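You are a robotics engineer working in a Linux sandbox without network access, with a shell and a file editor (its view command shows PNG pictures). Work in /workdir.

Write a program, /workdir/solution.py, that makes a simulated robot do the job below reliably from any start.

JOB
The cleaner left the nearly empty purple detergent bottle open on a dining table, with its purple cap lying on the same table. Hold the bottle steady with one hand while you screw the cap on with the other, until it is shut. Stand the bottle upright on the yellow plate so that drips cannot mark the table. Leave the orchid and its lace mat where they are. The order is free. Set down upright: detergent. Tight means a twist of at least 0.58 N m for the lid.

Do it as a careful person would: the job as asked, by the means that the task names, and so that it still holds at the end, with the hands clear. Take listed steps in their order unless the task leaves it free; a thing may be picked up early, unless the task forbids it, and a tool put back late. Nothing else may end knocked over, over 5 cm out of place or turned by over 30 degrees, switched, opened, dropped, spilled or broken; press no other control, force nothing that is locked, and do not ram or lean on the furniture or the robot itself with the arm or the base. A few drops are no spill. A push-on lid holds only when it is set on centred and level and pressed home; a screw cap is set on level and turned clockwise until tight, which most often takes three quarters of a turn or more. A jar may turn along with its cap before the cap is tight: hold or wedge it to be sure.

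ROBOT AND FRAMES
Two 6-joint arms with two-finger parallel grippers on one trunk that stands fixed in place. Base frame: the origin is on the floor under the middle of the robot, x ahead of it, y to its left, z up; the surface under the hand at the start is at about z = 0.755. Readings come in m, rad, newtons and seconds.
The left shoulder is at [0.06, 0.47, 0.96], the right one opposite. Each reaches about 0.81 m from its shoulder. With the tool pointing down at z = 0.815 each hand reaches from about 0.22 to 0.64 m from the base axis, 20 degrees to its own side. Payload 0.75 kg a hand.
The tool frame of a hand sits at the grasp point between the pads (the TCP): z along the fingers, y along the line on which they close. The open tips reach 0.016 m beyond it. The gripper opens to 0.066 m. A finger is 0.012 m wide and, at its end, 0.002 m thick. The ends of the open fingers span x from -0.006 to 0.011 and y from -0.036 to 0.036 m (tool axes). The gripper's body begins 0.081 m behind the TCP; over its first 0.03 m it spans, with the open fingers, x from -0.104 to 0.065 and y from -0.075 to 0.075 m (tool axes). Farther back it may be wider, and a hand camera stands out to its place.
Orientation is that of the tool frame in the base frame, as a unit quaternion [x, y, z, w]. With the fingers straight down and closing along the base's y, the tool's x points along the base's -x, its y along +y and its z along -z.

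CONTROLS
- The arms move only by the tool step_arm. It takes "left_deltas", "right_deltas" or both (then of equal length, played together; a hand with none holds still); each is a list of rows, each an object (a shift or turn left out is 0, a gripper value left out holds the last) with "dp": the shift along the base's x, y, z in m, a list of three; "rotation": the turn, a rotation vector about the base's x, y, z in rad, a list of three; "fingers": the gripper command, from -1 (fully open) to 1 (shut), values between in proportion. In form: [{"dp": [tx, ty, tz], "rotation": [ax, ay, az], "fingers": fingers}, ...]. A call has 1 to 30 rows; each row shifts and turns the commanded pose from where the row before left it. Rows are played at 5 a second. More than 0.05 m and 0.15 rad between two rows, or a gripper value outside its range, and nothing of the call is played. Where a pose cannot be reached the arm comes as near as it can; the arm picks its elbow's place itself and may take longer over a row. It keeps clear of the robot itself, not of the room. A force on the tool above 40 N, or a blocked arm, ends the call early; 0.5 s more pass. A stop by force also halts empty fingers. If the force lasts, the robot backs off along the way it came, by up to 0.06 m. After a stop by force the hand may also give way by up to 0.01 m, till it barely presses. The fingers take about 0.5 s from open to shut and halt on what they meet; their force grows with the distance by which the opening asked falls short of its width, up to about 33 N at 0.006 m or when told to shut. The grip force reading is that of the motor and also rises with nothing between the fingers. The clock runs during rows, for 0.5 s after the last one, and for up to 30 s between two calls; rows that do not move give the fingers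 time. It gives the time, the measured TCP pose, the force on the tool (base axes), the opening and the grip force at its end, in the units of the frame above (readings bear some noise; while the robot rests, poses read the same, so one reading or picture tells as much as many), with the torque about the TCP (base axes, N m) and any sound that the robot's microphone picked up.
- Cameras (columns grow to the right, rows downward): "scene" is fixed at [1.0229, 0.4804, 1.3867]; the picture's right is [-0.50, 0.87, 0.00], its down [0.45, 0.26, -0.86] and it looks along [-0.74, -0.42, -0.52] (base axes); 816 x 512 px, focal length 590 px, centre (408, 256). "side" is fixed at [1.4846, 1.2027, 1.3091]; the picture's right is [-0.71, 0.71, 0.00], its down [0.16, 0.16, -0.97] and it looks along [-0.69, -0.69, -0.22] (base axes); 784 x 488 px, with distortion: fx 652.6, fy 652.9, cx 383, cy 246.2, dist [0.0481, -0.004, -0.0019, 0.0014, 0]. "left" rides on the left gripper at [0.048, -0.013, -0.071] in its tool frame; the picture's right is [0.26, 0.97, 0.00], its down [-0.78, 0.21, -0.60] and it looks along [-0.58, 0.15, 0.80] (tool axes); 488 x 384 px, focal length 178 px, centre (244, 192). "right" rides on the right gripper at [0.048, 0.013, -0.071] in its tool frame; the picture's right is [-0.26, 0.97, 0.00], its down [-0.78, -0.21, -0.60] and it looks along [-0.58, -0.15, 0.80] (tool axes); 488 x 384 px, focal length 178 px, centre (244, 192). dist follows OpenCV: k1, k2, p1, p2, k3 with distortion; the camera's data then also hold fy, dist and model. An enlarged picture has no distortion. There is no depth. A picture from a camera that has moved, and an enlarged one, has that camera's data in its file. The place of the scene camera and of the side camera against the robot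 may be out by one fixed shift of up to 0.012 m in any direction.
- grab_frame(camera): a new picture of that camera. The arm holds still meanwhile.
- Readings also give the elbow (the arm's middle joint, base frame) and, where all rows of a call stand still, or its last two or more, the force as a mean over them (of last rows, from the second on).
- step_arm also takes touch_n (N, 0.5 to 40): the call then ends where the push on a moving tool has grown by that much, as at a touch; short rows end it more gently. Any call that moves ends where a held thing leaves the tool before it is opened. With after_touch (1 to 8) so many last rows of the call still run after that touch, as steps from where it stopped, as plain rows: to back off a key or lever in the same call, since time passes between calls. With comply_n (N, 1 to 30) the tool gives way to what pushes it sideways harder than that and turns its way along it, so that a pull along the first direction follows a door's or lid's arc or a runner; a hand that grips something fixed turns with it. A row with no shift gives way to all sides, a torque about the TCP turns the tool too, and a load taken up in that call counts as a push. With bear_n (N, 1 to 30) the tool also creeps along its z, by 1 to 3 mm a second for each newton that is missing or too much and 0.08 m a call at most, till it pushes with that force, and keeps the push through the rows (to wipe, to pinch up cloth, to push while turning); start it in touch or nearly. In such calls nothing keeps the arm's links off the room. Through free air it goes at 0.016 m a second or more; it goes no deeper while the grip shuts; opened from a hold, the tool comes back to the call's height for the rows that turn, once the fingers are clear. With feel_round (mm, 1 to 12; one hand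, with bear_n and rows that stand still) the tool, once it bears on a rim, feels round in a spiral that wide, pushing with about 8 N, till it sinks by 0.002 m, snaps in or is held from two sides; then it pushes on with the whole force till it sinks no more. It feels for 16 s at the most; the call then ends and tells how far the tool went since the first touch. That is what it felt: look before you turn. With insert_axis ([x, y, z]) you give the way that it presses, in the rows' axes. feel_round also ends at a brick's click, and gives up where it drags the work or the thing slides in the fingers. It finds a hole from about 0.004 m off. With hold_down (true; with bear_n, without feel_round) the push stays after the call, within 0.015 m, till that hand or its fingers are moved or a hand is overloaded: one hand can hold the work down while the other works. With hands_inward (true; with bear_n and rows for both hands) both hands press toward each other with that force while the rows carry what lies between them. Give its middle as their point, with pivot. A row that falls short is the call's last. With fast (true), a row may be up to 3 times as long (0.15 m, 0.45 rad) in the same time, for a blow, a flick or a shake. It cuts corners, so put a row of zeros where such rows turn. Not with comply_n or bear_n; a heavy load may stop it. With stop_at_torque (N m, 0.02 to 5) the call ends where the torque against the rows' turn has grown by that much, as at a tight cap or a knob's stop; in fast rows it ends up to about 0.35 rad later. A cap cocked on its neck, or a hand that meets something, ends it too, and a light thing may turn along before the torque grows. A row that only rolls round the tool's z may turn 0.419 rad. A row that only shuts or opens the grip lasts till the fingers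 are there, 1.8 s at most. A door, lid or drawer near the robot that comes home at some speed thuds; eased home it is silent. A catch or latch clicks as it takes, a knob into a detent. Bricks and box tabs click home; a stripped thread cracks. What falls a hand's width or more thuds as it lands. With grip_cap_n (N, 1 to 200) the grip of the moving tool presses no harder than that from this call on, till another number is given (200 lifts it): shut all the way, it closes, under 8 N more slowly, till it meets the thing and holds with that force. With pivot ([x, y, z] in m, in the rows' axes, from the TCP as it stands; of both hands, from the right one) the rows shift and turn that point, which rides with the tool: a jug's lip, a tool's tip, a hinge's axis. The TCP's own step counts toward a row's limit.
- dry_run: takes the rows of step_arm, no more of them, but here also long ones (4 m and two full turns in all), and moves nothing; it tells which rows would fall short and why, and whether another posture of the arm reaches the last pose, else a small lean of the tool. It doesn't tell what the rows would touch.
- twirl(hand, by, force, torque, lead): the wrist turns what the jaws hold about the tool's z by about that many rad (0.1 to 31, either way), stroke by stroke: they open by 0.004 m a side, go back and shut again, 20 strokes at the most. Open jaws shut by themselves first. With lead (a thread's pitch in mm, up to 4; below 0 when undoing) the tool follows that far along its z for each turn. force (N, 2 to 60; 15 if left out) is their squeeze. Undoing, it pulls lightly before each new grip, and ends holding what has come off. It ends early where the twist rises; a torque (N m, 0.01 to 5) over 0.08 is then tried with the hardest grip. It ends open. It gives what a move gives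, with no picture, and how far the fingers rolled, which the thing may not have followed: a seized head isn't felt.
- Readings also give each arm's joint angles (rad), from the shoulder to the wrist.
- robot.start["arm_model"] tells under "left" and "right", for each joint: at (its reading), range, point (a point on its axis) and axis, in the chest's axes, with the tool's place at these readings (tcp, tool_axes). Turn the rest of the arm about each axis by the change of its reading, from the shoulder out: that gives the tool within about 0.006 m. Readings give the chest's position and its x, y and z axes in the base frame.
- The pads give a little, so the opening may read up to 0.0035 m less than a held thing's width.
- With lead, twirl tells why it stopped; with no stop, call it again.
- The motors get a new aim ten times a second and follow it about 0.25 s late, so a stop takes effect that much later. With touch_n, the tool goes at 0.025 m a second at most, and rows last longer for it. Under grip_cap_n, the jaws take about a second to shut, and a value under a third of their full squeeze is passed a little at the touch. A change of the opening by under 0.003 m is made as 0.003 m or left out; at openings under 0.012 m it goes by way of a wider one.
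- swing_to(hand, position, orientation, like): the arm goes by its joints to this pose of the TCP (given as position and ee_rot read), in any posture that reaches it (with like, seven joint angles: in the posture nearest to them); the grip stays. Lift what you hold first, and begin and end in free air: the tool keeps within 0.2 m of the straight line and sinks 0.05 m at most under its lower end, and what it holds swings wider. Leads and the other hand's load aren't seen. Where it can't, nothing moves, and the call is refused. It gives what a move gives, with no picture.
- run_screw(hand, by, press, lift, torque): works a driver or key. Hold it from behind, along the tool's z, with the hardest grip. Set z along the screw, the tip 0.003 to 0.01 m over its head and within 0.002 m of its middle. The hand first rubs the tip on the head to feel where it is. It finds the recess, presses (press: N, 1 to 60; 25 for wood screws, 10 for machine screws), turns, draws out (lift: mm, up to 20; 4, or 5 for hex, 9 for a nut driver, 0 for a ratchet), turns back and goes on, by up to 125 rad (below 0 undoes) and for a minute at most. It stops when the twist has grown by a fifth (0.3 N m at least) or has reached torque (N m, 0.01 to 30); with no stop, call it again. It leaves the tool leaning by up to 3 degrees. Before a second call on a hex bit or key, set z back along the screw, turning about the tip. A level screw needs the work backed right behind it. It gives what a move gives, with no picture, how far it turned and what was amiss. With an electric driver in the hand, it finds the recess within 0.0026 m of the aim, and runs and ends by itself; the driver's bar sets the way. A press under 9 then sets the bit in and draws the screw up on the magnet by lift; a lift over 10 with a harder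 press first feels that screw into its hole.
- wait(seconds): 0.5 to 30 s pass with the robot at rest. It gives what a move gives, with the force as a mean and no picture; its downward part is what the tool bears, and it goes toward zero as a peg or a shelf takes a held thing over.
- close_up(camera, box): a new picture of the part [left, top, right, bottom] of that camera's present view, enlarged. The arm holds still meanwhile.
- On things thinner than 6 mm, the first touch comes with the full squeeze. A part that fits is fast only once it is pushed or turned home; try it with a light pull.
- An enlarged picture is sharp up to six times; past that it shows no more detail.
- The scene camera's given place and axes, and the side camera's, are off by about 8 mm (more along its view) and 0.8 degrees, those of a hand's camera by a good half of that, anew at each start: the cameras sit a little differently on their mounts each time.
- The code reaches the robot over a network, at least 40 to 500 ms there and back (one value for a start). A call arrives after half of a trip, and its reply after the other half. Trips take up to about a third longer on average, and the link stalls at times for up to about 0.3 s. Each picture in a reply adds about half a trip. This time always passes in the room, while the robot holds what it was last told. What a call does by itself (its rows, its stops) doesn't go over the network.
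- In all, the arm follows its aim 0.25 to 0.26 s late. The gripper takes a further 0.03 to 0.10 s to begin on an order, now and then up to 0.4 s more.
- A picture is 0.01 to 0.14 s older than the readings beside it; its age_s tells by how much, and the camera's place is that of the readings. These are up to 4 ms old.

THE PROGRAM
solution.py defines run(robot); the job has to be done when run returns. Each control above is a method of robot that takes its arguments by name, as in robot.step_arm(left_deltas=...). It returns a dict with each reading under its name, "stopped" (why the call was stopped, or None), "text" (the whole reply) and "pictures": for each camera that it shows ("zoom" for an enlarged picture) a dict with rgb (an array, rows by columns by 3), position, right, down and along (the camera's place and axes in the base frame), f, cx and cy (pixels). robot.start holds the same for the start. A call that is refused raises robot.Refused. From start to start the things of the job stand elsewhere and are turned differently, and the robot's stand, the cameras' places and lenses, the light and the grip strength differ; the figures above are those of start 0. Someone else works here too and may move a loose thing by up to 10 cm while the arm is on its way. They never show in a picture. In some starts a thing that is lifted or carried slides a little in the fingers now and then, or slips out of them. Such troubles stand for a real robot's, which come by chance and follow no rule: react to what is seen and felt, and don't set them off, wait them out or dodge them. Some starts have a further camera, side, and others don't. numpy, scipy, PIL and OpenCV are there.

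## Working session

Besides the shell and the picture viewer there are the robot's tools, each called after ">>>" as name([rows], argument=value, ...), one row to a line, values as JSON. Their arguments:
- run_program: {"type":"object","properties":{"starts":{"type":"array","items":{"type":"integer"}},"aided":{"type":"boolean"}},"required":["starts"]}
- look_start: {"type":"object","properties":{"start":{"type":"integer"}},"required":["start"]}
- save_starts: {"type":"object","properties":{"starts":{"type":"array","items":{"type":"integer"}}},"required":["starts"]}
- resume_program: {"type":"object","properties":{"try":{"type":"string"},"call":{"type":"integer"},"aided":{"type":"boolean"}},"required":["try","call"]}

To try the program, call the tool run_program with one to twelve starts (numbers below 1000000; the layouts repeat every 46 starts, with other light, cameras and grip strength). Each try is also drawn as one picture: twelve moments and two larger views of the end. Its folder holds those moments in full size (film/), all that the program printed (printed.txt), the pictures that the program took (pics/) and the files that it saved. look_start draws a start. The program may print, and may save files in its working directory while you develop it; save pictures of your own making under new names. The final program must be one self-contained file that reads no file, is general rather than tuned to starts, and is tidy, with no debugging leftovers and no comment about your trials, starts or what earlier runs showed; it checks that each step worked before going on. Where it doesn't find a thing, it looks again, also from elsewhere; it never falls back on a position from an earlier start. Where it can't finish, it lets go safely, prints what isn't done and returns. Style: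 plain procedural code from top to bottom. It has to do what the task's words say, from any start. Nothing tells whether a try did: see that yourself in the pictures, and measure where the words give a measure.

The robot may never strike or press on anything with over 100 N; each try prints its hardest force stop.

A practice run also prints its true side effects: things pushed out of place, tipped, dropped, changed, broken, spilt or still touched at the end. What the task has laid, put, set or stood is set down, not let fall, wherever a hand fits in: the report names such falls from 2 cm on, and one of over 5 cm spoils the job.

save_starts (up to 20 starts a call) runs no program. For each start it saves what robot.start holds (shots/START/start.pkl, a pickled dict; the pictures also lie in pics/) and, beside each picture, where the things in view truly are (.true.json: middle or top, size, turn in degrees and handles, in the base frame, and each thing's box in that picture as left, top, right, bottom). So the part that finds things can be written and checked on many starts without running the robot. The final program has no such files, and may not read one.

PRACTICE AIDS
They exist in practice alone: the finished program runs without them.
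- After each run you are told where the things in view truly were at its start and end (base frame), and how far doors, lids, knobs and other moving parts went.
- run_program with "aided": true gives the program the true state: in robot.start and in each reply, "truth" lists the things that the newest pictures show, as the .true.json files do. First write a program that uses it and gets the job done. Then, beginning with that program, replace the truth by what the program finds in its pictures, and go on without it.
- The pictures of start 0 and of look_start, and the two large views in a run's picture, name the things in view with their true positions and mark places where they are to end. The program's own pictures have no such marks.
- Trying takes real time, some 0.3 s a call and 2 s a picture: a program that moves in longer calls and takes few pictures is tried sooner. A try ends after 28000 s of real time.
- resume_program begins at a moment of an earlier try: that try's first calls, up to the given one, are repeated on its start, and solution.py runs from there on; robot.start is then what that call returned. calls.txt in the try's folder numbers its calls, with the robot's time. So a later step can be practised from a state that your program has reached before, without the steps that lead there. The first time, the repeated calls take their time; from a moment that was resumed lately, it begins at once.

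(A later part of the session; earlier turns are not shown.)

View /tmp/m.png

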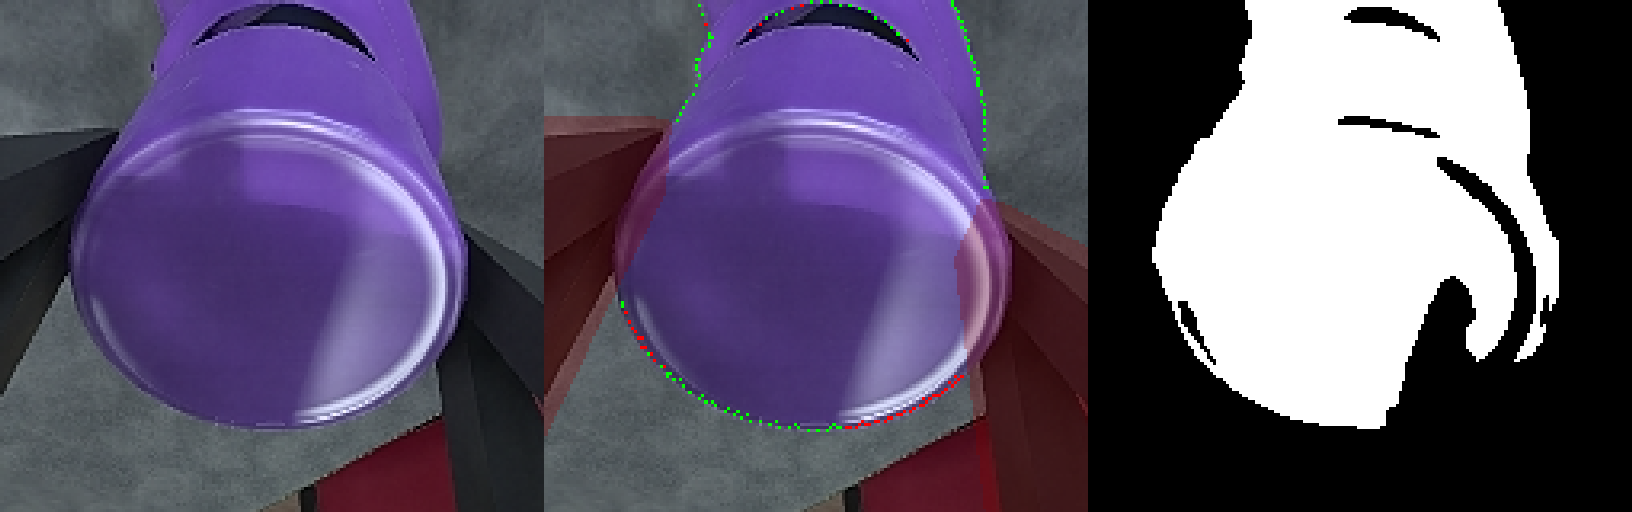

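```bash
cd /workdir && wc -l src/*.py && cat src/10_base.py src/20_vision.py
```

```text
  167 src/10_base.py
  380 src/20_vision.py
  160 src/30_survey.py
  148 src/40_arms.py
  163 src/50_steps.py
  310 src/60_run.py
 1328 total
"""Screw the cap on the detergent bottle and stand the bottle on the plate.

The bottle, the cap and the plate are found by fitting their outlines to the pictures. The same
fit tells where each hand truly is, so every grasp is lined up by sight. All that is known about
the room is kept in one dict, w.
"""
from itertools import product

import cv2
import numpy as np
from scipy.linalg import block_diag
from scipy.ndimage import map_coordinates
from scipy.optimize import minimize
from scipy.spatial.transform import Rotation

HANDS = ("left", "right")
EYES = ("scene",) + HANDS
UP = np.array([0.0, 0.0, 1.0])
TABLE_Z = 0.755
AREA = ((0.2, 0.85), (-0.45, 0.6))          # where things are looked for (x and y)

# The things, in metres from the middle of their foot; the bottle's handle lies along its x.
NECK_FOOT, MOUTH_Z, NECK_TOP, NECK_WIDTH = 0.184, 0.198, 0.228, 0.052
HANDLE_AT, HANDLE_WIDTH = np.array([0.0594, 0.0, 0.117]), 0.023
CAP_TOP, CAP_WIDTH, SEAT_Z = 0.0395, 0.057, 0.192       # SEAT_Z: the cap's foot on the bottle
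PLATE_RADIUS, PLATE_FLOOR = 0.1045, 0.004

# The arms.
ARM_LENGTH, HAND_LENGTH, OPENING = 0.6058, 0.2, 0.066
JOINT_DOUBT = np.array([0.015, 0.015, 0.015, 0.018, 0.04, 0.04, 0.04])     # error of their readings
FINGERS_DOWN = np.diag([-1.0, 1.0, -1.0, 1.0])
FREE_PACE, CARRY_PACE, SLOW_PACE = 0.03, 0.012, 0.005           # metres a row
PAD, HOVER, LIFT = 0.01, 0.05, 0.032     # pads beyond the TCP; room before a grasp; carrying height
CAP_GRIP, NECK_GRIP = 0.021, 0.199        # heights at which the pads take hold
WRIST_TURN = 2.8                          # how far the wrist is turned either way
SNUG, TIGHT = 0.3, 0.85                   # twist in N m; TIGHT leaves a margin for the joints' friction
LEAST_TURN = 2.0                          # a cap that binds before this turn is cocked
WORK_YAW = np.radians(-95)
YAWS = np.radians(np.arange(0, 360, 15))
TRAVEL_Z = TABLE_Z + 0.28
WATCH = {"left": ((0.32, 0.27, 1.08), (0.47, 0.10, 0.80)),     # a hand's place and where it points
         "right": ((0.28, -0.21, 1.08), (0.46, 0.04, 0.80))}


# ---------------------------------------------------------------- geometry and shapes

def pose(place=(0, 0, 0), turn=(0, 0, 0)):
    T = np.eye(4)
    T[:3, :3] = Rotation.from_rotvec(turn).as_matrix()
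    T[:3, 3] = place
    return T


def apply(T, points):
    return np.asarray(points) @ T[:3, :3].T + T[:3, 3]


def nudged(T, change):
    """T shifted by change[:3] and turned about its own origin by change[3:], in base axes."""
    out = pose(T[:3, 3] + change[:3], change[3:])
    out[:3, :3] = out[:3, :3] @ T[:3, :3]
    return out


def difference(T, origin):
    """The change with which nudged() takes origin to T."""
    turn = Rotation.from_matrix(T[:3, :3] @ origin[:3, :3].T).as_rotvec()
    return np.r_[T[:3, 3] - origin[:3, 3], turn]


def raised(T, height):
    return nudged(T, np.r_[0, 0, height, 0, 0, 0])


def standing(x, y, yaw=0.0, z=TABLE_Z):
    return pose((x, y, z), (0, 0, yaw))


def yaw_of(T):
    return np.arctan2(T[1, 0], T[0, 0])


def lean_of(T):
    return np.arccos(np.clip(T[2, 2], -1, 1))


def wrap(angle):
    return (angle + np.pi) % (2 * np.pi) - np.pi


def gap(a, b):
    """Level distance between two poses."""
    return np.linalg.norm(a[:2, 3] - b[:2, 3])


def section(z, back, front, half_width, power=2.0, cut=1.0):
    """A level ring of points on a rounded box, cut off at x = cut."""
    angle = np.arange(48) * np.pi / 24
    c, s = np.cos(angle), np.sin(angle)
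    r = (abs(c) ** power + abs(s) ** power) ** (-1 / power)
    x = np.minimum((back + front) / 2 + (front - back) / 2 * r * c, cut)
    return np.c_[x, half_width * r * s, np.full(48, z)]


def lathe(*profile):
    return np.array([section(z, -r, r, r) for z, r in profile])


def tube(path, radius):
    way = np.gradient(np.array(path), axis=0)
    way /= np.linalg.norm(way, axis=1)[:, None]
    c, s, _ = section(0, -radius, radius, radius).T
    return np.array([np.c_[x + c * dz, s, z - c * dx] for (x, z), (dx, dz) in zip(path, way)])


def frustum(*levels):
    """Rectangles (z, x0, x1, y0, y1) stacked along z."""
    return np.array([[(x0, y0, z), (x1, y0, z), (x1, y1, z), (x0, y1, z)]
                     for z, x0, x1, y0, y1 in levels])


def finger_pair(width, *levels):
    """Both fingers at this opening; y of the levels counts outward from the fingertip's pad."""
    one = frustum(*levels) + (0, width / 2, 0)
    return [one, one * (1, -1, 1)]


# A shape is a list of stacks of rings; each two rings in a row span a convex piece.
SHAPES = {
    "bottle": [
        np.array([section(*row) for row in (
            (0.0010, -0.0680, 0.0680, 0.0355, 3.0),
            (0.0040, -0.0730, 0.0730, 0.0406, 3.0),
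            (0.0100, -0.0748, 0.0748, 0.0424, 3.0),
            (0.0805, -0.0748, 0.0748, 0.0424, 3.0),
            (0.0820, -0.0748, 0.0748, 0.0424, 3.0, 0.0708),
            (0.1010, -0.0748, 0.0748, 0.0424, 3.0, 0.0178),
            (0.1337, -0.0748, 0.0748, 0.0424, 3.0, 0.0178),
            (0.1470, -0.0687, 0.0687, 0.0388, 2.9, 0.0178),
            (0.1550, -0.0600, 0.0600, 0.0334, 2.7, 0.0178),
            (0.1620, -0.0515, 0.0296, 0.0304, 2.6),
            (0.1700, -0.0375, 0.0310, 0.0330, 2.6),
            (0.1780, -0.0311, 0.0307, 0.0304, 2.2),
            (0.1850, -0.0267, 0.0265, 0.0266, 2.0),
            (MOUTH_Z, -0.0259, 0.0259, 0.0259, 2.0))]),
        tube([(0.0594, 0.076), (0.0594, 0.125), (0.0594, 0.135), (0.0546, 0.1453),
              (0.0488, 0.1505), (0.02, 0.160)], HANDLE_WIDTH / 2)],
    "cap": [lathe((0, 0.0288), (CAP_TOP - 0.0018, 0.0281), (CAP_TOP - 0.0005, 0.0276),
                  (CAP_TOP, 0.0263))],
    "plate": [lathe((0, 0.06), (0.013, PLATE_RADIUS), (0.0145, PLATE_RADIUS))],
}
MOUTH = [lathe((MOUTH_Z - 0.0001, 0.0259), (MOUTH_Z, 0.0259))]
NECK = [lathe((MOUTH_Z, NECK_WIDTH / 2), (NECK_TOP, NECK_WIDTH / 2))]        # room kept for the thread
FINGER_TIP = ((0.016, -0.0017, 0.0081, 0.0, 0.0017), (-0.014, -0.0126, 0.0141, 0.003, 0.015))
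FINGER_WHOLE = ((0.017, -0.003, 0.0095, -0.001, 0.003), (-0.03, -0.02, 0.02, 0.003, 0.024),
                (-0.05, -0.028, 0.03, -0.004, 0.034))
HAND_BODY = [frustum((-0.05, -0.03, 0.03, -0.07, 0.07), (-0.125, -0.04, 0.065, -0.075, 0.075)),
             frustum((-0.081, -0.104, 0.0, -0.04, 0.04), (-0.145, -0.104, 0.0, -0.04, 0.04)),
             frustum((-0.11, -0.04, 0.04, -0.04, 0.04), (-0.24, -0.04, 0.04, -0.04, 0.04))]

HAND_BOXES = np.array([((-0.007, -0.037, -0.01), (0.012, 0.037, 0.016)),
                       ((-0.022, -0.057, -0.05), (0.022, 0.057, -0.01)),
                       ((-0.035, -0.072, -0.081), (0.065, 0.072, -0.05)),
                       ((-0.104, -0.075, -0.145), (0.065, 0.075, -0.081)),
                       ((-0.04, -0.04, -0.24), (0.04, 0.04, -0.145))])
HAND_CORNERS = np.array([(x, y, z) for box in HAND_BOXES
                         for x in box[:, 0] for y in box[:, 1] for z in box[:, 2]])

# ---------------------------------------------------------------- pictures

def reported_camera(picture):
    T = pose(picture["position"])
    axes = np.c_[picture["right"], picture["down"], picture["along"]]
    T[:3, :3] = Rotation.from_matrix(axes).as_matrix()
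    return T


def read_tool(w, hand):
    return pose(w["now"][hand + "_position"],
                Rotation.from_quat(w["now"][hand + "_ee_rot"]).as_rotvec())


def true_tool(w, hand):
    return nudged(read_tool(w, hand), w["error"][hand])


def joint_effects(w, hand):
    """How the tool shifts and turns (rows) as each joint turns (columns), in the present posture."""
    model, T, axes = w["robot"].start["arm_model"][hand], np.eye(4), []
    turns = np.subtract(w["now"][hand + "_joint angles"], model["at"])
    for point, axis, turn in zip(np.array(model["point"]), np.array(model["axis"]), turns):
        axes.append((apply(T, point), T[:3, :3] @ axis))
        T = T @ pose(point, turn * axis) @ pose(-point)
    return np.array([np.r_[np.cross(axis, apply(T, model["tcp"]) - point), axis] for point, axis in axes]).T


def joint_errors(w, hand):
    """The errors of the joints' readings that best explain where a hand was seen, and their covariance."""
    normal, pull = np.diag(JOINT_DOUBT ** -2), np.zeros(7)
    for effects, error in w["sightings"][hand].values():
        normal = normal + effects.T @ np.linalg.solve(PLAY, effects)
        pull = pull + effects.T @ np.linalg.solve(PLAY, error)
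    return np.linalg.solve(normal, pull), np.linalg.inv(normal)


def expected_error(w, hand):
    return joint_effects(w, hand) @ joint_errors(w, hand)[0]


def note_sighting(w, hand):
    """Keep a hand's present error, one for each posture, to foresee it in others."""
    posture = tuple(np.round(np.divide(w["now"][hand + "_joint angles"], 0.5)))
    w["sightings"][hand][posture] = joint_effects(w, hand), w["error"][hand]
    w["expected"][hand] = expected_error(w, hand)


def follow_hands(w):
    for name, (hand, grip) in w["held"].items():
        w["thing"][name] = true_tool(w, hand) @ grip


def camera_of(w, view):
    """The camera's true pose: that of its carrier (a hand, or itself) put right, then its mount."""
    return nudged(view["carrier"], w["error"][view["eye"]]) @ w["mount"][view["eye"]]


def project(view, points):
    """Pixels of points that are given in the camera's frame."""
    return points[..., :2] / np.maximum(points[..., 2:], 0.005) * view["f"] + view["centre"]


def on_level(w, view, pixel, z):
    """Where the ray through a pixel meets the height z."""
    camera = camera_of(w, view)
    ray = camera[:3, :3] @ np.r_[(pixel - view["centre"]) / view["f"], 1]
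    return camera[:3, 3] + ray * (z - camera[2, 3]) / min(ray[2], -0.05)


def sample(image, pixels):
    return map_coordinates(image, [pixels[..., 1], pixels[..., 0]], order=1, mode="nearest")


def draw(view, shape, T):
    """Silhouette of a shape at pose T in the camera's frame, and the edges of its pieces."""
    mask = np.zeros(view["rgb"].shape[:2], np.uint8)
    starts, ends = [np.zeros((0, 3))], [np.zeros((0, 3))]
    for stack in shape:
        seen = apply(T, stack)
        pixels = project(view, seen).astype(np.float32)
        for k in range(len(stack) - 1):
            if seen[k:k + 2, :, 2].min() > 0.005:
                piece = pixels[k:k + 2].reshape(-1, 2)
                hull = cv2.convexHull(piece, returnPoints=False)[:, 0]
                cv2.fillConvexPoly(mask, np.round(piece[hull] * 16).astype(np.int32), 1, shift=4)
                starts.append(stack[k:k + 2].reshape(-1, 3)[hull])
                ends.append(np.roll(starts[-1], -1, axis=0))
    return mask, np.concatenate(starts), np.concatenate(ends)


def outline(view, shape, T, spacing=3.0):
    """Points of a shape along its silhouette, their pixels and outward normals, and the mask."""
    mask, a, b = draw(view, shape, T)
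    start = project(view, apply(T, a))
    along = project(view, apply(T, b)) - start
    length = np.linalg.norm(along, axis=1)
    total = np.r_[0, np.cumsum(length)]
    at = np.arange(0.3, total[-1], spacing)
    k = np.searchsorted(total, at) - 1
    points = a[k] + ((at - total[k]) / length[k])[:, None] * (b - a)[k]
    normals = np.c_[along[k, 1], -along[k, 0]] / length[k, None]
    pixels = project(view, apply(T, points))
    keep = np.all((pixels > 6) & (pixels < np.array(mask.shape[::-1]) - 7), axis=1)
    keep &= sample(mask, np.round(pixels + 1.6 * normals)) == 0
    return points[keep], pixels[keep], normals[keep], mask


def arm_shape(w, hand):
    """Rough solids round a hand and its forearm, in the tool's frame."""
    elbow = apply(np.linalg.inv(true_tool(w, hand)), w["now"][hand + "_elbow"])
    cube = frustum((-0.03, -0.03, 0.03, -0.03, 0.03), (0.03, -0.03, 0.03, -0.03, 0.03))
    cube = cube.reshape(-1, 3)
    forearm = np.array([cube + (0, 0, -HAND_LENGTH), cube + elbow])
    return HAND_BODY + [forearm] + finger_pair(w["now"][hand + "_width"], *FINGER_WHOLE)


def make_view(w, eye, picture):
    """A picture with its camera, its purple and yellow parts, and the parts the robot hides."""
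    rgb = picture["rgb"]
    centre = np.array([picture["cx"], picture["cy"]]) - 0.5
    if picture.get("dist") is not None:
        lens = np.array([[picture["f"], 0, centre[0]], [0, picture["f"], centre[1]], [0, 0, 1]])
        rgb = cv2.undistort(rgb, lens, np.array(picture["dist"], float))
    rgb = rgb.astype(np.float32)
    r, g, b = cv2.split(cv2.GaussianBlur(rgb, (0, 0), 0.8))
    purple = np.minimum(b - g, np.minimum(2.2 * (r - g) + 4, 3 * (b - r) + 12)) / (b + 25)
    yellow = (np.minimum(r, g) - b) / (g + 60 - 5 * np.maximum(g - 215, 0))    # glare pales it
    view = {"eye": eye, "rgb": rgb, "f": picture["f"], "centre": centre,
            "carrier": reported_camera(picture) @ np.linalg.inv(w["told_mount"][eye]),
            "colour": {"bottle": purple, "cap": purple, "plate": yellow}}
    hidden = np.zeros(rgb.shape[:2], np.uint8)
    for hand in HANDS:
        if hand == eye:
            fingers = finger_pair(w["now"][hand + "_width"], *FINGER_WHOLE)
            hidden |= draw(view, fingers, np.linalg.inv(w["mount"][hand]))[0]
        else:
            T = np.linalg.inv(camera_of(w, view)) @ true_tool(w, hand)
            hidden |= draw(view, arm_shape(w, hand), T)[0]
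    view["hidden"] = hidden
    if "plate" in w["thing"]:                   # over the plate, purple mirrors it and looks brown
        disc = draw(view, SHAPES["plate"], np.linalg.inv(camera_of(w, view)) @ w["thing"]["plate"])[0]
        spots, disc = cv2.findNonZero(disc & (yellow > 0.18)), np.zeros_like(disc)
        if spots is not None:
            cv2.fillConvexPoly(disc, cv2.convexHull(spots), 1)
        purple[(disc > hidden) & (yellow < 0.2) & (g < 0.9 * r)] = 0.3
    return view


def photograph(w, eye):
    return w["robot"].grab_frame(camera=eye)["pictures"][eye]


def enlarge(w, view, point, radius):
    """A new view from the same camera, enlarged round a point; None if that is out of sight."""
    seen = apply(np.linalg.inv(camera_of(w, view)), point)
    middle, room = project(view, seen), radius * view["f"] / max(seen[2], 0.05)
    size = view["rgb"].shape[1::-1]
    low, high = np.clip(middle - room, 0, size), np.clip(middle + room, 0, size)
    if np.any(high - low < room):
        return None
    reply = w["robot"].close_up(camera=view["eye"], box=[int(v) for v in (*low, *high)])
    return make_view(w, view["eye"], reply["pictures"]["zoom"])


def calibrate_mount(w, hand, views):
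    """Find where a hand's camera sits from the fingertips' edges; returns their contrast."""
    told = w["told_mount"][hand]
    tips = finger_pair(w["now"][hand + "_width"], *FINGER_TIP)
    traced = []
    for view in views:
        points, _, normals, _ = outline(view, tips, np.linalg.inv(told), 1.5)
        keep = points[:, 2] > FINGER_TIP[1][0] + 0.001
        traced.append((view, points[keep], normals[keep], np.log(view["rgb"].max(axis=2) + 15)))

    def contrast(shifts, greys, reach):
        total = 0
        for (view, points, normals, _), grey in zip(traced, greys):
            pixels = project(view, (points - told[:3, 3] - shifts[:, None]) @ told[:3, :3])
            step = sample(grey, pixels + reach * normals) - sample(grey, pixels - reach * normals)
            total = total + np.tanh(step / 0.3).mean(axis=1)
        return total / len(views)

    blurred = [cv2.GaussianBlur(t[3], (0, 0), 1.2) for t in traced]
    grid = np.mgrid[-15:16:1.5, -15:16:1.5, -14:15:2].reshape(3, -1).T / 1000
    shift = grid[contrast(grid, blurred, 2.0).argmax()]
    for greys, reach in ((blurred, 1.5), ([t[3] for t in traced], 0.6)):
        best = minimize(lambda s: -contrast(s[None], greys, reach)[0], shift, method="Nelder-Mead",
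                        options={"initial_simplex": shift + np.r_[[[0, 0, 0]], np.eye(3)] * 0.0007,
                                 "xatol": 2e-5})
        shift = best.x
    w["mount"][hand] = pose(shift) @ told
    return contrast(shift[None], blurred, 2.0)[0]


# ---------------------------------------------------------------- fitting outlines

def find_edges(view, part, pixels, normals, reach):
    """Distance along each normal to the nearest edge of a part, and where there is one."""
    steps = np.arange(-reach - 4, reach + 4.01, 0.5)
    line = pixels[:, None] + steps[:, None] * normals[:, None]
    if part == "mouth":                         # dark inside, light outside
        shade = np.log(sample(view["rgb"][..., 2], line) + 15)
        low, high = shade.min(axis=1, keepdims=True), shade.max(axis=1, keepdims=True)
        inside = (shade < (low + high) / 2) & (high - low > 0.5)
    else:
        inside = sample(view["colour"][part], line) > 0.18
    count = np.cumsum(np.c_[np.zeros(len(pixels)), inside], axis=1)
    k = np.arange(8, len(steps) - 8)
    is_edge = (count[:, k] - count[:, k - 6] == 6) & (count[:, k + 6] == count[:, k])
    rough = steps[k[np.where(is_edge, abs(steps[k]), np.inf).argmin(axis=1)]]
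    across = rough[:, None] + np.arange(-5, 4.01, 0.5)
    line = pixels[:, None] + across[..., None] * normals[:, None]
    colours = np.stack([sample(view["rgb"][..., c], line) for c in range(3)], axis=-1)
    outer = colours[:, -3:].mean(axis=1, keepdims=True)
    change = colours[:, :3].mean(axis=1, keepdims=True) - outer
    share = ((colours - outer) * change).sum(axis=-1) / ((change ** 2).sum(axis=-1) + 1e-6)
    return across[:, 0] - 0.25 + 0.5 * np.clip(share, 0, 1).sum(axis=1), is_edge.any(axis=1)


def visible_outlines(w, view, names):
    """Yields thing, part, points (in the thing's frame), pixels and normals of what can show."""
    to_camera = np.linalg.inv(camera_of(w, view))
    drawn = {n: outline(view, w["shape"][n], to_camera @ T) for n, T in w["thing"].items()}
    for name in names:
        blocked = view["hidden"].copy()
        for other in drawn:
            if other not in (name, "plate"):
                blocked |= drawn[other][3]
        parts = {name: drawn[name]}
        eye = np.linalg.inv(to_camera @ w["thing"][name])[:3, 3]
        if name == "bottle" and "cap" in w["shape"] and eye[2] > MOUTH_Z + 0.3 * np.linalg.norm(eye[:2]):
            parts["mouth"] = outline(view, MOUTH, to_camera @ w["thing"][name])
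        for part, (points, pixels, normals, _) in parts.items():
            keep = (sample(blocked, pixels + 3 * normals) == 0) & (sample(blocked, pixels - 2 * normals) == 0)
            if part == "bottle":                # the white label makes no purple edge
                keep &= (points[:, 2] > 0.072) | (abs(points[:, 0]) > 0.062)
            if part == "mouth":                 # only its near lip stands out
                keep &= points[:, :2] @ eye[:2] > 0.005 * np.linalg.norm(eye[:2])
            if keep.sum() >= 10:
                yield name, part, points[keep], pixels[keep], normals[keep]


def match_outlines(w, view, names, reach):
    """Yields thing, points, normals, how far off the edges lie, where there are any, and pixel size."""
    to_camera = np.linalg.inv(camera_of(w, view))
    for name, part, points, pixels, normals in visible_outlines(w, view, names):
        size = apply(to_camera @ w["thing"][name], points)[:, 2].mean() / view["f"]
        off, found = find_edges(view, part, pixels, normals, np.clip(reach / size, 2.5, 60))
        found &= sample(view["hidden"], pixels + (off[:, None] + 2) * normals) == 0
        yield name, points, normals, off, found, size


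def agreement(w, view, name, tolerance=0.0015):
    """How many points of a thing's outline are in view, and the share that lies on an edge."""
    hits = [found & (abs(off) < max(1.0, tolerance / size))
            for *_, off, found, size in match_outlines(w, view, [name], tolerance + 0.001)]
    hits = np.concatenate(hits + [[]])
    return len(hits), hits.sum() / max(len(hits), 1)


def fit(w, views, doubts, reaches=(0.012, 0.008, 0.005, 0.003, 0.002, 0.0015)):
    """Refine the poses of things and the errors of cameras so that the outlines fit the views.

    doubts gives a covariance for each thing and each camera that may change: about the thing's
    present pose, and about the camera's expected error. A held thing also moves with its hand.
    reaches tells how far from the outlines each round looks for edges.
    """
    names = [n for n in doubts if n in SHAPES]
    slot = {key: slice(6 * k, 6 * k + 6) for k, key in enumerate(doubts)}
    follow_hands(w)
    things = dict(w["thing"])
    stiffness = np.linalg.inv(block_diag(*doubts.values()))
    change = np.concatenate([np.zeros(6) if key in SHAPES else w["error"][key] - w["expected"][key]
                             for key in doubts])
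    for reach in reaches:
        normal, pull = stiffness.copy(), -stiffness @ change
        for view in views:
            camera = camera_of(w, view)
            for name, points, normals, off, found, size in match_outlines(w, view, names, reach):
                rough = np.where((name == "bottle") & (points[:, 2] < NECK_FOOT), 0.001, 0.00025)
                noise = np.hypot(0.5, rough / size)
                weight = (1 + (off / np.maximum(noise, 0.4 * reach / size)) ** 2) ** -2 / noise ** 2
                weight *= found * min(0.3, 40 / len(off))
                points = apply(w["thing"][name], points)
                seen = apply(np.linalg.inv(camera), points)
                slope = np.c_[normals, -(normals * seen[:, :2]).sum(axis=1) / seen[:, 2]]
                slope = (slope * view["f"] / seen[:, 2:]) @ camera[:3, :3].T
                movers = [(name, 1, w["thing"][name]),
                          (view["eye"], -1, nudged(view["carrier"], w["error"][view["eye"]]))]
                if name in w["held"]:
                    movers.append((w["held"][name][0], 1, true_tool(w, w["held"][name][0])))
                rows = np.zeros((len(off), len(change)))
                for key, sign, T in movers:
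                    if key in slot:
                        rows[:, slot[key]] += sign * np.c_[slope, np.cross(points - T[:3, 3], slope)]
                normal += rows.T @ (weight[:, None] * rows)
                pull += rows.T @ (weight * off)
        change += np.linalg.solve(normal, pull)
        w["error"].update({eye: w["expected"][eye] + change[slot[eye]] for eye in EYES if eye in slot})
        things.update({name: true_tool(w, hand) @ grip for name, (hand, grip) in w["held"].items()})
        w["thing"] = {n: nudged(T, change[slot[n]]) if n in slot else T for n, T in things.items()}
    for name, (hand, _) in w["held"].items():
        w["held"][name] = hand, np.linalg.inv(true_tool(w, hand)) @ w["thing"][name]


def doubt(shift, lean, turn=None, height=None):
    """A covariance of poses, from standard deviations."""
    return np.diag([shift, shift, height or shift, lean, lean, turn or lean]) ** 2


ON_TABLE = doubt(0.02, 0.001, 0.3, 0.0003)
AS_FOUND = doubt(0.002, 0.002, 0.03, 0.0005)
IN_HAND = doubt(0.0007, 0.01, 0.05)
STEADIED = doubt(0.003, 0.008, 0.06, 0.0007)
FIXED = doubt(1e-5, 1e-5)
PLAY = doubt(0.002, 0.01)                       # the part of a hand's error that its joints do not explain


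def hand_doubt(w, hand):
    effects = joint_effects(w, hand)
    return effects @ joint_errors(w, hand)[1] @ effects.T + PLAY


# ---------------------------------------------------------------- searching

def evidence(w, view, name):
    """Per pixel: 1 for the thing's colour, -1 for another one, 0 where nothing can be told."""
    out = np.where(view["colour"][name] > 0.18, 1, -1).astype(np.float32)
    to_camera = np.linalg.inv(camera_of(w, view))
    if name != "bottle" and "bottle" in w["thing"]:
        mask = draw(view, w["shape"]["bottle"], to_camera @ w["thing"]["bottle"])[0]
        out[cv2.dilate(mask, np.ones((7, 7))) > 0] = 0
    out[(view["hidden"] > 0) & (out < 0)] = 0
    return out


def search(w, view, name, guess):
    """Slide a thing's silhouette over a view: the best pose on the table, and its score (to 1)."""
    small = cv2.resize(evidence(w, view, name), None, fx=0.5, fy=0.5, interpolation=cv2.INTER_AREA)
    to_camera = np.linalg.inv(camera_of(w, view))
    height = SHAPES[name][0][..., 2].max() / 2
    rows, columns = np.indices(small.shape)
    rays = np.dstack([(np.dstack([columns, rows]) * 2 + 0.5 - view["centre"]) / view["f"],
                      np.ones(small.shape)]) @ to_camera[:3, :3]
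    eye = camera_of(w, view)[:3, 3]
    spots = eye + rays * (TABLE_Z + height - eye[2]) / np.minimum(rays[..., 2:], -0.01)
    allowed = np.all((spots[..., :2] > np.array(AREA)[:, 0]) & (spots[..., :2] < np.array(AREA)[:, 1]), axis=2)
    T, score = guess, 0.0
    for _ in range(2):
        middle = apply(T, (0, 0, height) if T[2, 2] > 0.5 else (0, 0, CAP_TOP / 2))
        canvas = dict(view, centre=view["centre"] - project(view, apply(to_camera, middle))
                      + np.array(view["rgb"].shape[1::-1]) // 4 * 2 + 0.5)
        mask = draw(canvas, w["shape"][name], to_camera @ T)[0].astype(np.float32)
        mask = cv2.resize(mask, small.shape[::-1], interpolation=cv2.INTER_AREA)
        if mask.sum() < 4:
            return guess, 0.0
        scores = cv2.filter2D(small, -1, mask / mask.sum(), borderType=cv2.BORDER_CONSTANT)
        rim = cv2.dilate(mask, np.ones((7, 7))) - mask
        scores -= cv2.filter2D(np.maximum(small, 0), -1, rim / mask.sum(), borderType=cv2.BORDER_CONSTANT)
        best = np.unravel_index(np.where(allowed, scores, -2).argmax(), small.shape)
        T, score = nudged(T, np.r_[spots[best][:2] - middle[:2], 0, 0, 0, 0]), scores[best]
    return T, score


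def aim_camera(w, view):
    """Rough values of a hand's error, from its likely ones, that lay the outlines on their colours."""
    draws = np.random.default_rng(0).normal(size=(4000, 6))
    changes = 1.4 * draws @ np.linalg.cholesky(hand_doubt(w, view["eye"])).T
    tool = nudged(view["carrier"], w["error"][view["eye"]])
    total = np.zeros(len(draws))
    for name, part, points, _, normals in visible_outlines(w, view, set(w["thing"]) - set(w["held"])):
        if part == name:
            colour = cv2.GaussianBlur((view["colour"][name] > 0.18).astype(np.float32), (0, 0), 2)
            offsets = apply(w["thing"][name], points[::2]) - tool[:3, 3] - changes[:, None, :3]
            turned = offsets @ Rotation.from_rotvec(changes[:, 3:]).as_matrix() @ tool[:3, :3]
            pixels = project(view, apply(np.linalg.inv(w["mount"][view["eye"]]), turned))
            total += (sample(colour, pixels - 3 * normals[::2]) - sample(colour, pixels + 3 * normals[::2])).sum(axis=1)
    return w["error"][view["eye"]] + changes[np.argsort(-total * np.exp(-(draws ** 2).sum(axis=1) / 60))[:3]]
```

```bash
cd /workdir && cat src/30_survey.py src/40_arms.py
```

```text
def support(w, views, name):
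    """How well the views bear out a thing's pose: points on its edges, less some for the others."""
    rated = [agreement(w, view, name, 0.003) for view in views]
    return sum(np.sqrt(count) * (share - 0.35) for count, share in rated)


def candidates(w, view, name):
    """The likeliest poses of a thing in one view."""
    w["thing"].pop(name, None)
    T, score = search(w, view, name, standing(0.45, 0.1))
    if name != "bottle":
        return [T] if score > 0.3 else []
    tried = [search(w, view, name, standing(*T[:2, 3], yaw)) for yaw in np.arange(12) * np.pi / 6]
    tried.sort(key=lambda found: -found[1])
    return [P for T, score in tried[:3] if score > 0.3 for P in (T, T @ pose(turn=np.pi * UP))]


def locate(w, views, name):
    """Search the whole table for a thing; where it is not found, it is left as it was."""
    best = (support(w, views, name), w["thing"][name]) if name in w["thing"] else (-np.inf, None)
    for view in views:
        for T in candidates(w, view, name):
            w["thing"][name] = T
            fit(w, [view], {name: ON_TABLE}, (0.015, 0.01, 0.008, 0.006))
            count, share = agreement(w, view, name, 0.004)
            if count >= 12 and share > 0.5 and support(w, views, name) > best[0]:
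                best = support(w, views, name), w["thing"][name]
    w["thing"].pop(name, None)
    if best[1] is not None:
        w["thing"][name] = best[1]


def view_quality(w, view):
    """The share of all outlines in a view that lies on edges; 0 if too little is in view."""
    rated = [agreement(w, view, name) for name in w["thing"]]
    total = sum(count for count, _ in rated)
    return sum(count * share for count, share in rated) / total if total >= 25 else 0.0


def align_hand(w, view):
    """Fit a hand's error to its camera's view, from the expected value or from rough ones."""
    hand, best = view["eye"], (0.4, w["expected"][view["eye"]])
    w["error"][hand] = best[1]
    for start in [best[1], *aim_camera(w, view)]:
        if best[0] < 0.85:
            w["error"][hand] = start
            fit(w, [view], {hand: hand_doubt(w, hand), **dict.fromkeys(w["thing"], FIXED)},
                (0.02, 0.015, 0.01, 0.006, 0.004, 0.002))
            best = max(best, (view_quality(w, view), w["error"][hand]), key=lambda tried: tried[0])
    w["error"][hand] = best[1]
    follow_hands(w)


def is_seen(w, views, name):
    return name in w["thing"] and any(
        count >= 15 and share > 0.6 for count, share in (agreement(w, view, name) for view in views))


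def is_belied(w, views, name):
    """Whether a view that should show much of a thing does not show it where it is thought to be."""
    return name not in w["thing"] or any(
        count >= 30 and share < 0.6 for count, share in (agreement(w, view, name, 0.002) for view in views))


def find_in_hand(w, views, name):
    """Find a held thing that has slid or swung between the fingers."""
    hand, start = w["held"][name][0], w["thing"][name]
    tool = true_tool(w, hand)
    pads = tool @ pose((0, 0, PAD))
    best = -np.inf, start
    for slide, swing in product((0, 0.012, 0.024), np.arange(-3, 4) * (0.25 if name == "cap" else 0.06)):
        T = raised(pads @ pose(turn=(0, swing, 0)) @ np.linalg.inv(pads) @ start, -slide)
        w["thing"][name], w["held"][name] = T, (hand, np.linalg.inv(tool) @ T)
        fit(w, views, {name: doubt(0.005, 0.1)}, (0.01, 0.006, 0.004, 0.002))
        if is_seen(w, views, name) and support(w, views, name) > best[0]:
            best = support(w, views, name), w["thing"][name]
    w["thing"][name], w["held"][name] = best[1], (hand, np.linalg.inv(tool) @ best[1])


def is_steadied(w):
    """Whether the right hand holds the bottle's handle."""
    return abs(w["now"]["right_width"] - HANDLE_WIDTH) < 0.005


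def all_doubts(w):
    doubts = {name: IN_HAND if name in w["held"] else AS_FOUND for name in w["thing"]}
    if "bottle" in doubts and is_steadied(w):
        doubts["bottle"] = STEADIED
    return {**doubts, **{hand: hand_doubt(w, hand) for hand in HANDS}}


def belief(w):
    return {key: dict(w[key]) for key in ("thing", "error", "held")}


def find_anew(w, views):
    """Find what has moved: first with the fixed camera, then with those of the hands."""
    loose = [name for name in w["shape"] if name not in w["held"]]
    for name in loose:
        if is_belied(w, views[:1], name):
            locate(w, views[:1], name)
    for view in views[1:]:
        align_hand(w, view)
    for name in w["shape"]:
        if is_belied(w, views, name) or not is_seen(w, views, name):
            (locate if name in loose else find_in_hand)(w, views, name)
    for _ in range(2):
        fit(w, views, all_doubts(w))


def look(w):
    """Bring the things' poses and the hands' errors up to date; w["seen"] tells what was seen."""
    w["error"].update({hand: w["expected"][hand] for hand in HANDS})
    follow_hands(w)
    views = [make_view(w, eye, photograph(w, eye)) for eye in EYES[:2 if is_steadied(w) else 3]]
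    before = belief(w)
    fit(w, views, all_doubts(w))
    if any(is_belied(w, views, name) or not is_seen(w, views, name) for name in w["shape"]):
        unmoved, merit = belief(w), sum(support(w, views, name) for name in w["thing"])
        w.update(before)
        find_anew(w, views)
        if sum(support(w, views, name) for name in w["thing"]) < merit:
            w.update(unmoved)
    w["seen"] = {name for name in w["thing"] if is_seen(w, views, name)}
    w["sighted"] = {view["eye"] for view in views if view_quality(w, view) > 0.6}
    for view in views[1:]:
        if view_quality(w, view) > 0.75 and "scene" in w["sighted"]:
            note_sighting(w, view["eye"])
    return views


def look_closely(w):
    """Look, then fit again with an enlarged picture of the bottle's neck."""
    views = look(w)
    views[0] = enlarge(w, views[0], apply(w["thing"]["bottle"], (0, 0, NECK_TOP)), 0.06) or views[0]
    doubts = {**all_doubts(w), "cap": doubt(0.001, 0.03), "bottle": AS_FOUND}
    fit(w, views, doubts, (0.004, 0.003, 0.002, 0.001, 0.0007))
    return views


def calibrate(w, first):
    """Fit the mounts of the hands' cameras, then the errors of all cameras and the things together."""
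    pictures = {eye: photograph(w, eye) for eye in EYES}
    for hand in HANDS:
        calibrate_mount(w, hand, [first[hand], make_view(w, hand, pictures[hand])])
    views = [make_view(w, eye, pictures[eye]) for eye in EYES]
    cameras = {"scene": doubt(0.006, 0.008), **{hand: hand_doubt(w, hand) for hand in HANDS}}
    for asked in (views[:1], views):
        for name in SHAPES:
            locate(w, asked, name)
        things = dict.fromkeys(w["thing"], ON_TABLE)
        fit(w, asked, {**cameras, **things}, (0.008, 0.005, 0.003, 0.002))
        for view in views[1:]:
            align_hand(w, view)
        fit(w, views, {**cameras, **things}, (0.01, 0.008, 0.006, 0.004, 0.003, 0.002))
    for view in views[1:]:
        if view_quality(w, view) > 0.6:
            note_sighting(w, view["eye"])


# ---------------------------------------------------------------- the arms

def tool_pose(place, heading, tilt=0.0):
    """Fingers down, then tilted up toward the heading; they close across the heading."""
    return pose(place, heading * UP) @ pose(turn=(0, -tilt, 0)) @ FINGERS_DOWN


def backed(T, distance):
    return T @ pose((0, 0, -distance))


def as_read(w, hand, T):
    return nudged(T, -w["error"][hand])


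def bearing(w, hand, point):
    x, y = (np.asarray(point)[:2] - w["shoulder"][hand][:2])
    return np.arctan2(y, x)


def comfort(w, hand, T):
    """How far a tool pose lies inside the arm's limits; below 0 it is out of reach."""
    T = as_read(w, hand, T)
    wrist = backed(T, HAND_LENGTH)[:3, 3]
    span = np.linalg.norm(wrist - w["shoulder"][hand])
    rise = np.arcsin((wrist[2] - w["shoulder"][hand][2]) / span)
    bend = np.arccos(min(span / ARM_LENGTH, 1))
    forearm = Rotation.from_euler("ZY", [bearing(w, hand, wrist), bend - rise]).as_matrix()
    x, y, z = (forearm.T @ T[:3, :3]).T
    roll, pitch, twist = np.arctan2(z[1], -z[2]), np.arccos(np.clip(z[0], -1, 1)), np.arctan2(y[0], -x[0])
    return min((0.975 * ARM_LENGTH - span) * 10, rise + bend - 0.2, pitch - 0.25, 2.15 - pitch,
               2.95 - abs(roll), 2.95 - abs(twist))


def path(w, hand, start, end, pace):
    """Poses from start to end, at most pace apart, that turn the way the wrist can."""
    ends = []
    for T in (start, end):
        turn = Rotation.from_matrix((T @ FINGERS_DOWN)[:3, :3])
        ahead = bearing(w, hand, T[:3, 3])
        heading = ahead + wrap(2 * np.arctan2(*turn.as_quat()[2:]) - ahead)
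        ends.append(np.r_[T[:3, 3], heading, (Rotation.from_rotvec(-heading * UP) * turn).as_rotvec()])
    way = ends[1] - ends[0]
    length = max(np.linalg.norm(way[:3]), (abs(way[3]) + np.linalg.norm(way[4:])) / 4)
    return [pose(p[:3], p[3] * UP) @ pose(turn=p[4:]) @ FINGERS_DOWN
            for p in np.linspace(*ends, int(length / pace) + 2)]


def clearance(w, hand, poses, names):
    """The least distance from the hand at these poses to the table, the named things and the other hand."""
    other = true_tool(w, HANDS[hand == "left"])
    points = np.concatenate([apply(other, HAND_CORNERS)] + [
        apply(w["thing"][n], stack[:, ::3]).reshape(-1, 3)
        for n in names for stack in w["shape"][n] + (NECK if n == "bottle" else [])])
    least = np.inf
    for T in poses:
        local = apply(np.linalg.inv(T), points)[:, None]
        outside = np.maximum(np.maximum(HAND_BOXES[:, 0] - local, local - HAND_BOXES[:, 1]), 0)
        least = min(least, np.sqrt((outside ** 2).sum(axis=2).min()),
                    apply(T, HAND_CORNERS)[:, 2].min() - TABLE_Z)
    return least


def take_reply(w, reply):
    """Keep the readings, and let what is held follow its hand. False after a stop or a loss."""
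    w["now"] = reply
    for hand in HANDS:
        expected = expected_error(w, hand)
        w["error"][hand] = w["error"][hand] + expected - w["expected"][hand]
        w["expected"][hand] = expected
    lost = [name for name, (hand, _) in w["held"].items() if reply[hand + "_width"] < 0.03]
    for name in lost:
        print(f"The {name} slipped out of the fingers.")
        del w["held"][name], w["thing"][name]
    follow_hands(w)
    return not (reply["stopped"] or lost)


def play(w, hand, rows, **options):
    return all(take_reply(w, w["robot"].step_arm(**{hand + "_deltas": rows[k:k + 30]}, **options))
               for k in range(0, len(rows), 30))


def row(change):
    return {"dp": [float(v) for v in change[:3]], "rotation": [float(v) for v in change[3:]]}


def move(w, hand, targets, pace=FREE_PACE, **options):
    poses = [true_tool(w, hand)]
    for target in targets:
        poses += path(w, hand, poses[-1], target, pace)[1:]
    poses = [as_read(w, hand, T) for T in poses]
    return play(w, hand, [row(difference(b, a)) for a, b in zip(poses, poses[1:])] + [{}], **options)


def settle(w, hand, target, tolerance, tries=2):
    """Make up for the joints' friction with a few small moves. Returns the distance that is left.

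    The shoulder sticks most, so height counts a third.
    """
    for attempt in range(tries + 1):
        miss = difference(as_read(w, hand, target), read_tool(w, hand))
        left = max(np.linalg.norm(miss[:2]), abs(miss[2]) / 3, 0.04 * np.linalg.norm(miss[3:]))
        miss[2] *= abs(miss[2]) > 3 * tolerance
        count = int(np.linalg.norm(miss * (1, 1, 1, 0.1, 0.1, 0.1)) / SLOW_PACE) + 1
        if left < tolerance or attempt == tries or not play(w, hand, [row(0.75 * miss / count)] * count + [{}]):
            return left


def set_fingers(w, hand, opening, force=200):
    """Open or shut the fingers; returns how wide they end."""
    play(w, hand, [{"fingers": 1 - 2 * opening / OPENING}, {}], grip_cap_n=force)
    return w["now"][hand + "_width"]


def overhead(w, hand, T):
    """T raised to the travelling height, and drawn toward the shoulder until it is in reach."""
    T = raised(T, max(TRAVEL_Z - T[2, 3], 0))
    inward = -0.01 * pose(turn=bearing(w, hand, T[:3, 3]) * UP)[:3, 0]
    drawn_in = [nudged(T, np.r_[k * inward, 0, 0, 0]) for k in range(16)]
    return next((P for P in drawn_in if comfort(w, hand, P) > 0), T)


def route(w, hand, target):
    """The poses of a way to target that is in reach and clear, or None."""
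    start = true_tool(w, hand)
    names = [name for name in w["thing"] if name not in w["held"] or w["held"][name][0] != hand]
    room = min(0.03, 0.7 * clearance(w, hand, [start, target], names))
    high = overhead(w, hand, start), overhead(w, hand, target)
    for stops in ([target], [high[1], target], [high[0], target], [*high, target]):
        poses = [P for a, b in zip([start] + stops, stops) for P in path(w, hand, a, b, 0.9 * FREE_PACE)[1:]]
        if min(comfort(w, hand, P) for P in poses) > -0.08 and clearance(w, hand, poses, names) >= room:
            return poses
    return None


def travel(w, hand, target):
    way = route(w, hand, target)
    return way is not None and move(w, hand, way)


def watch_pose(w, hand, shift=0.0):
    """Where a hand waits, out of the way, with its camera on the table; shift takes it along y."""
    place, towards = np.array(WATCH[hand]) + [(0, shift / 2, 0), (0, 2 * shift, 0)]
    x, y, z = towards - place
    return tool_pose(place, np.arctan2(y, x), np.arctan2(np.hypot(x, y), -z))
```

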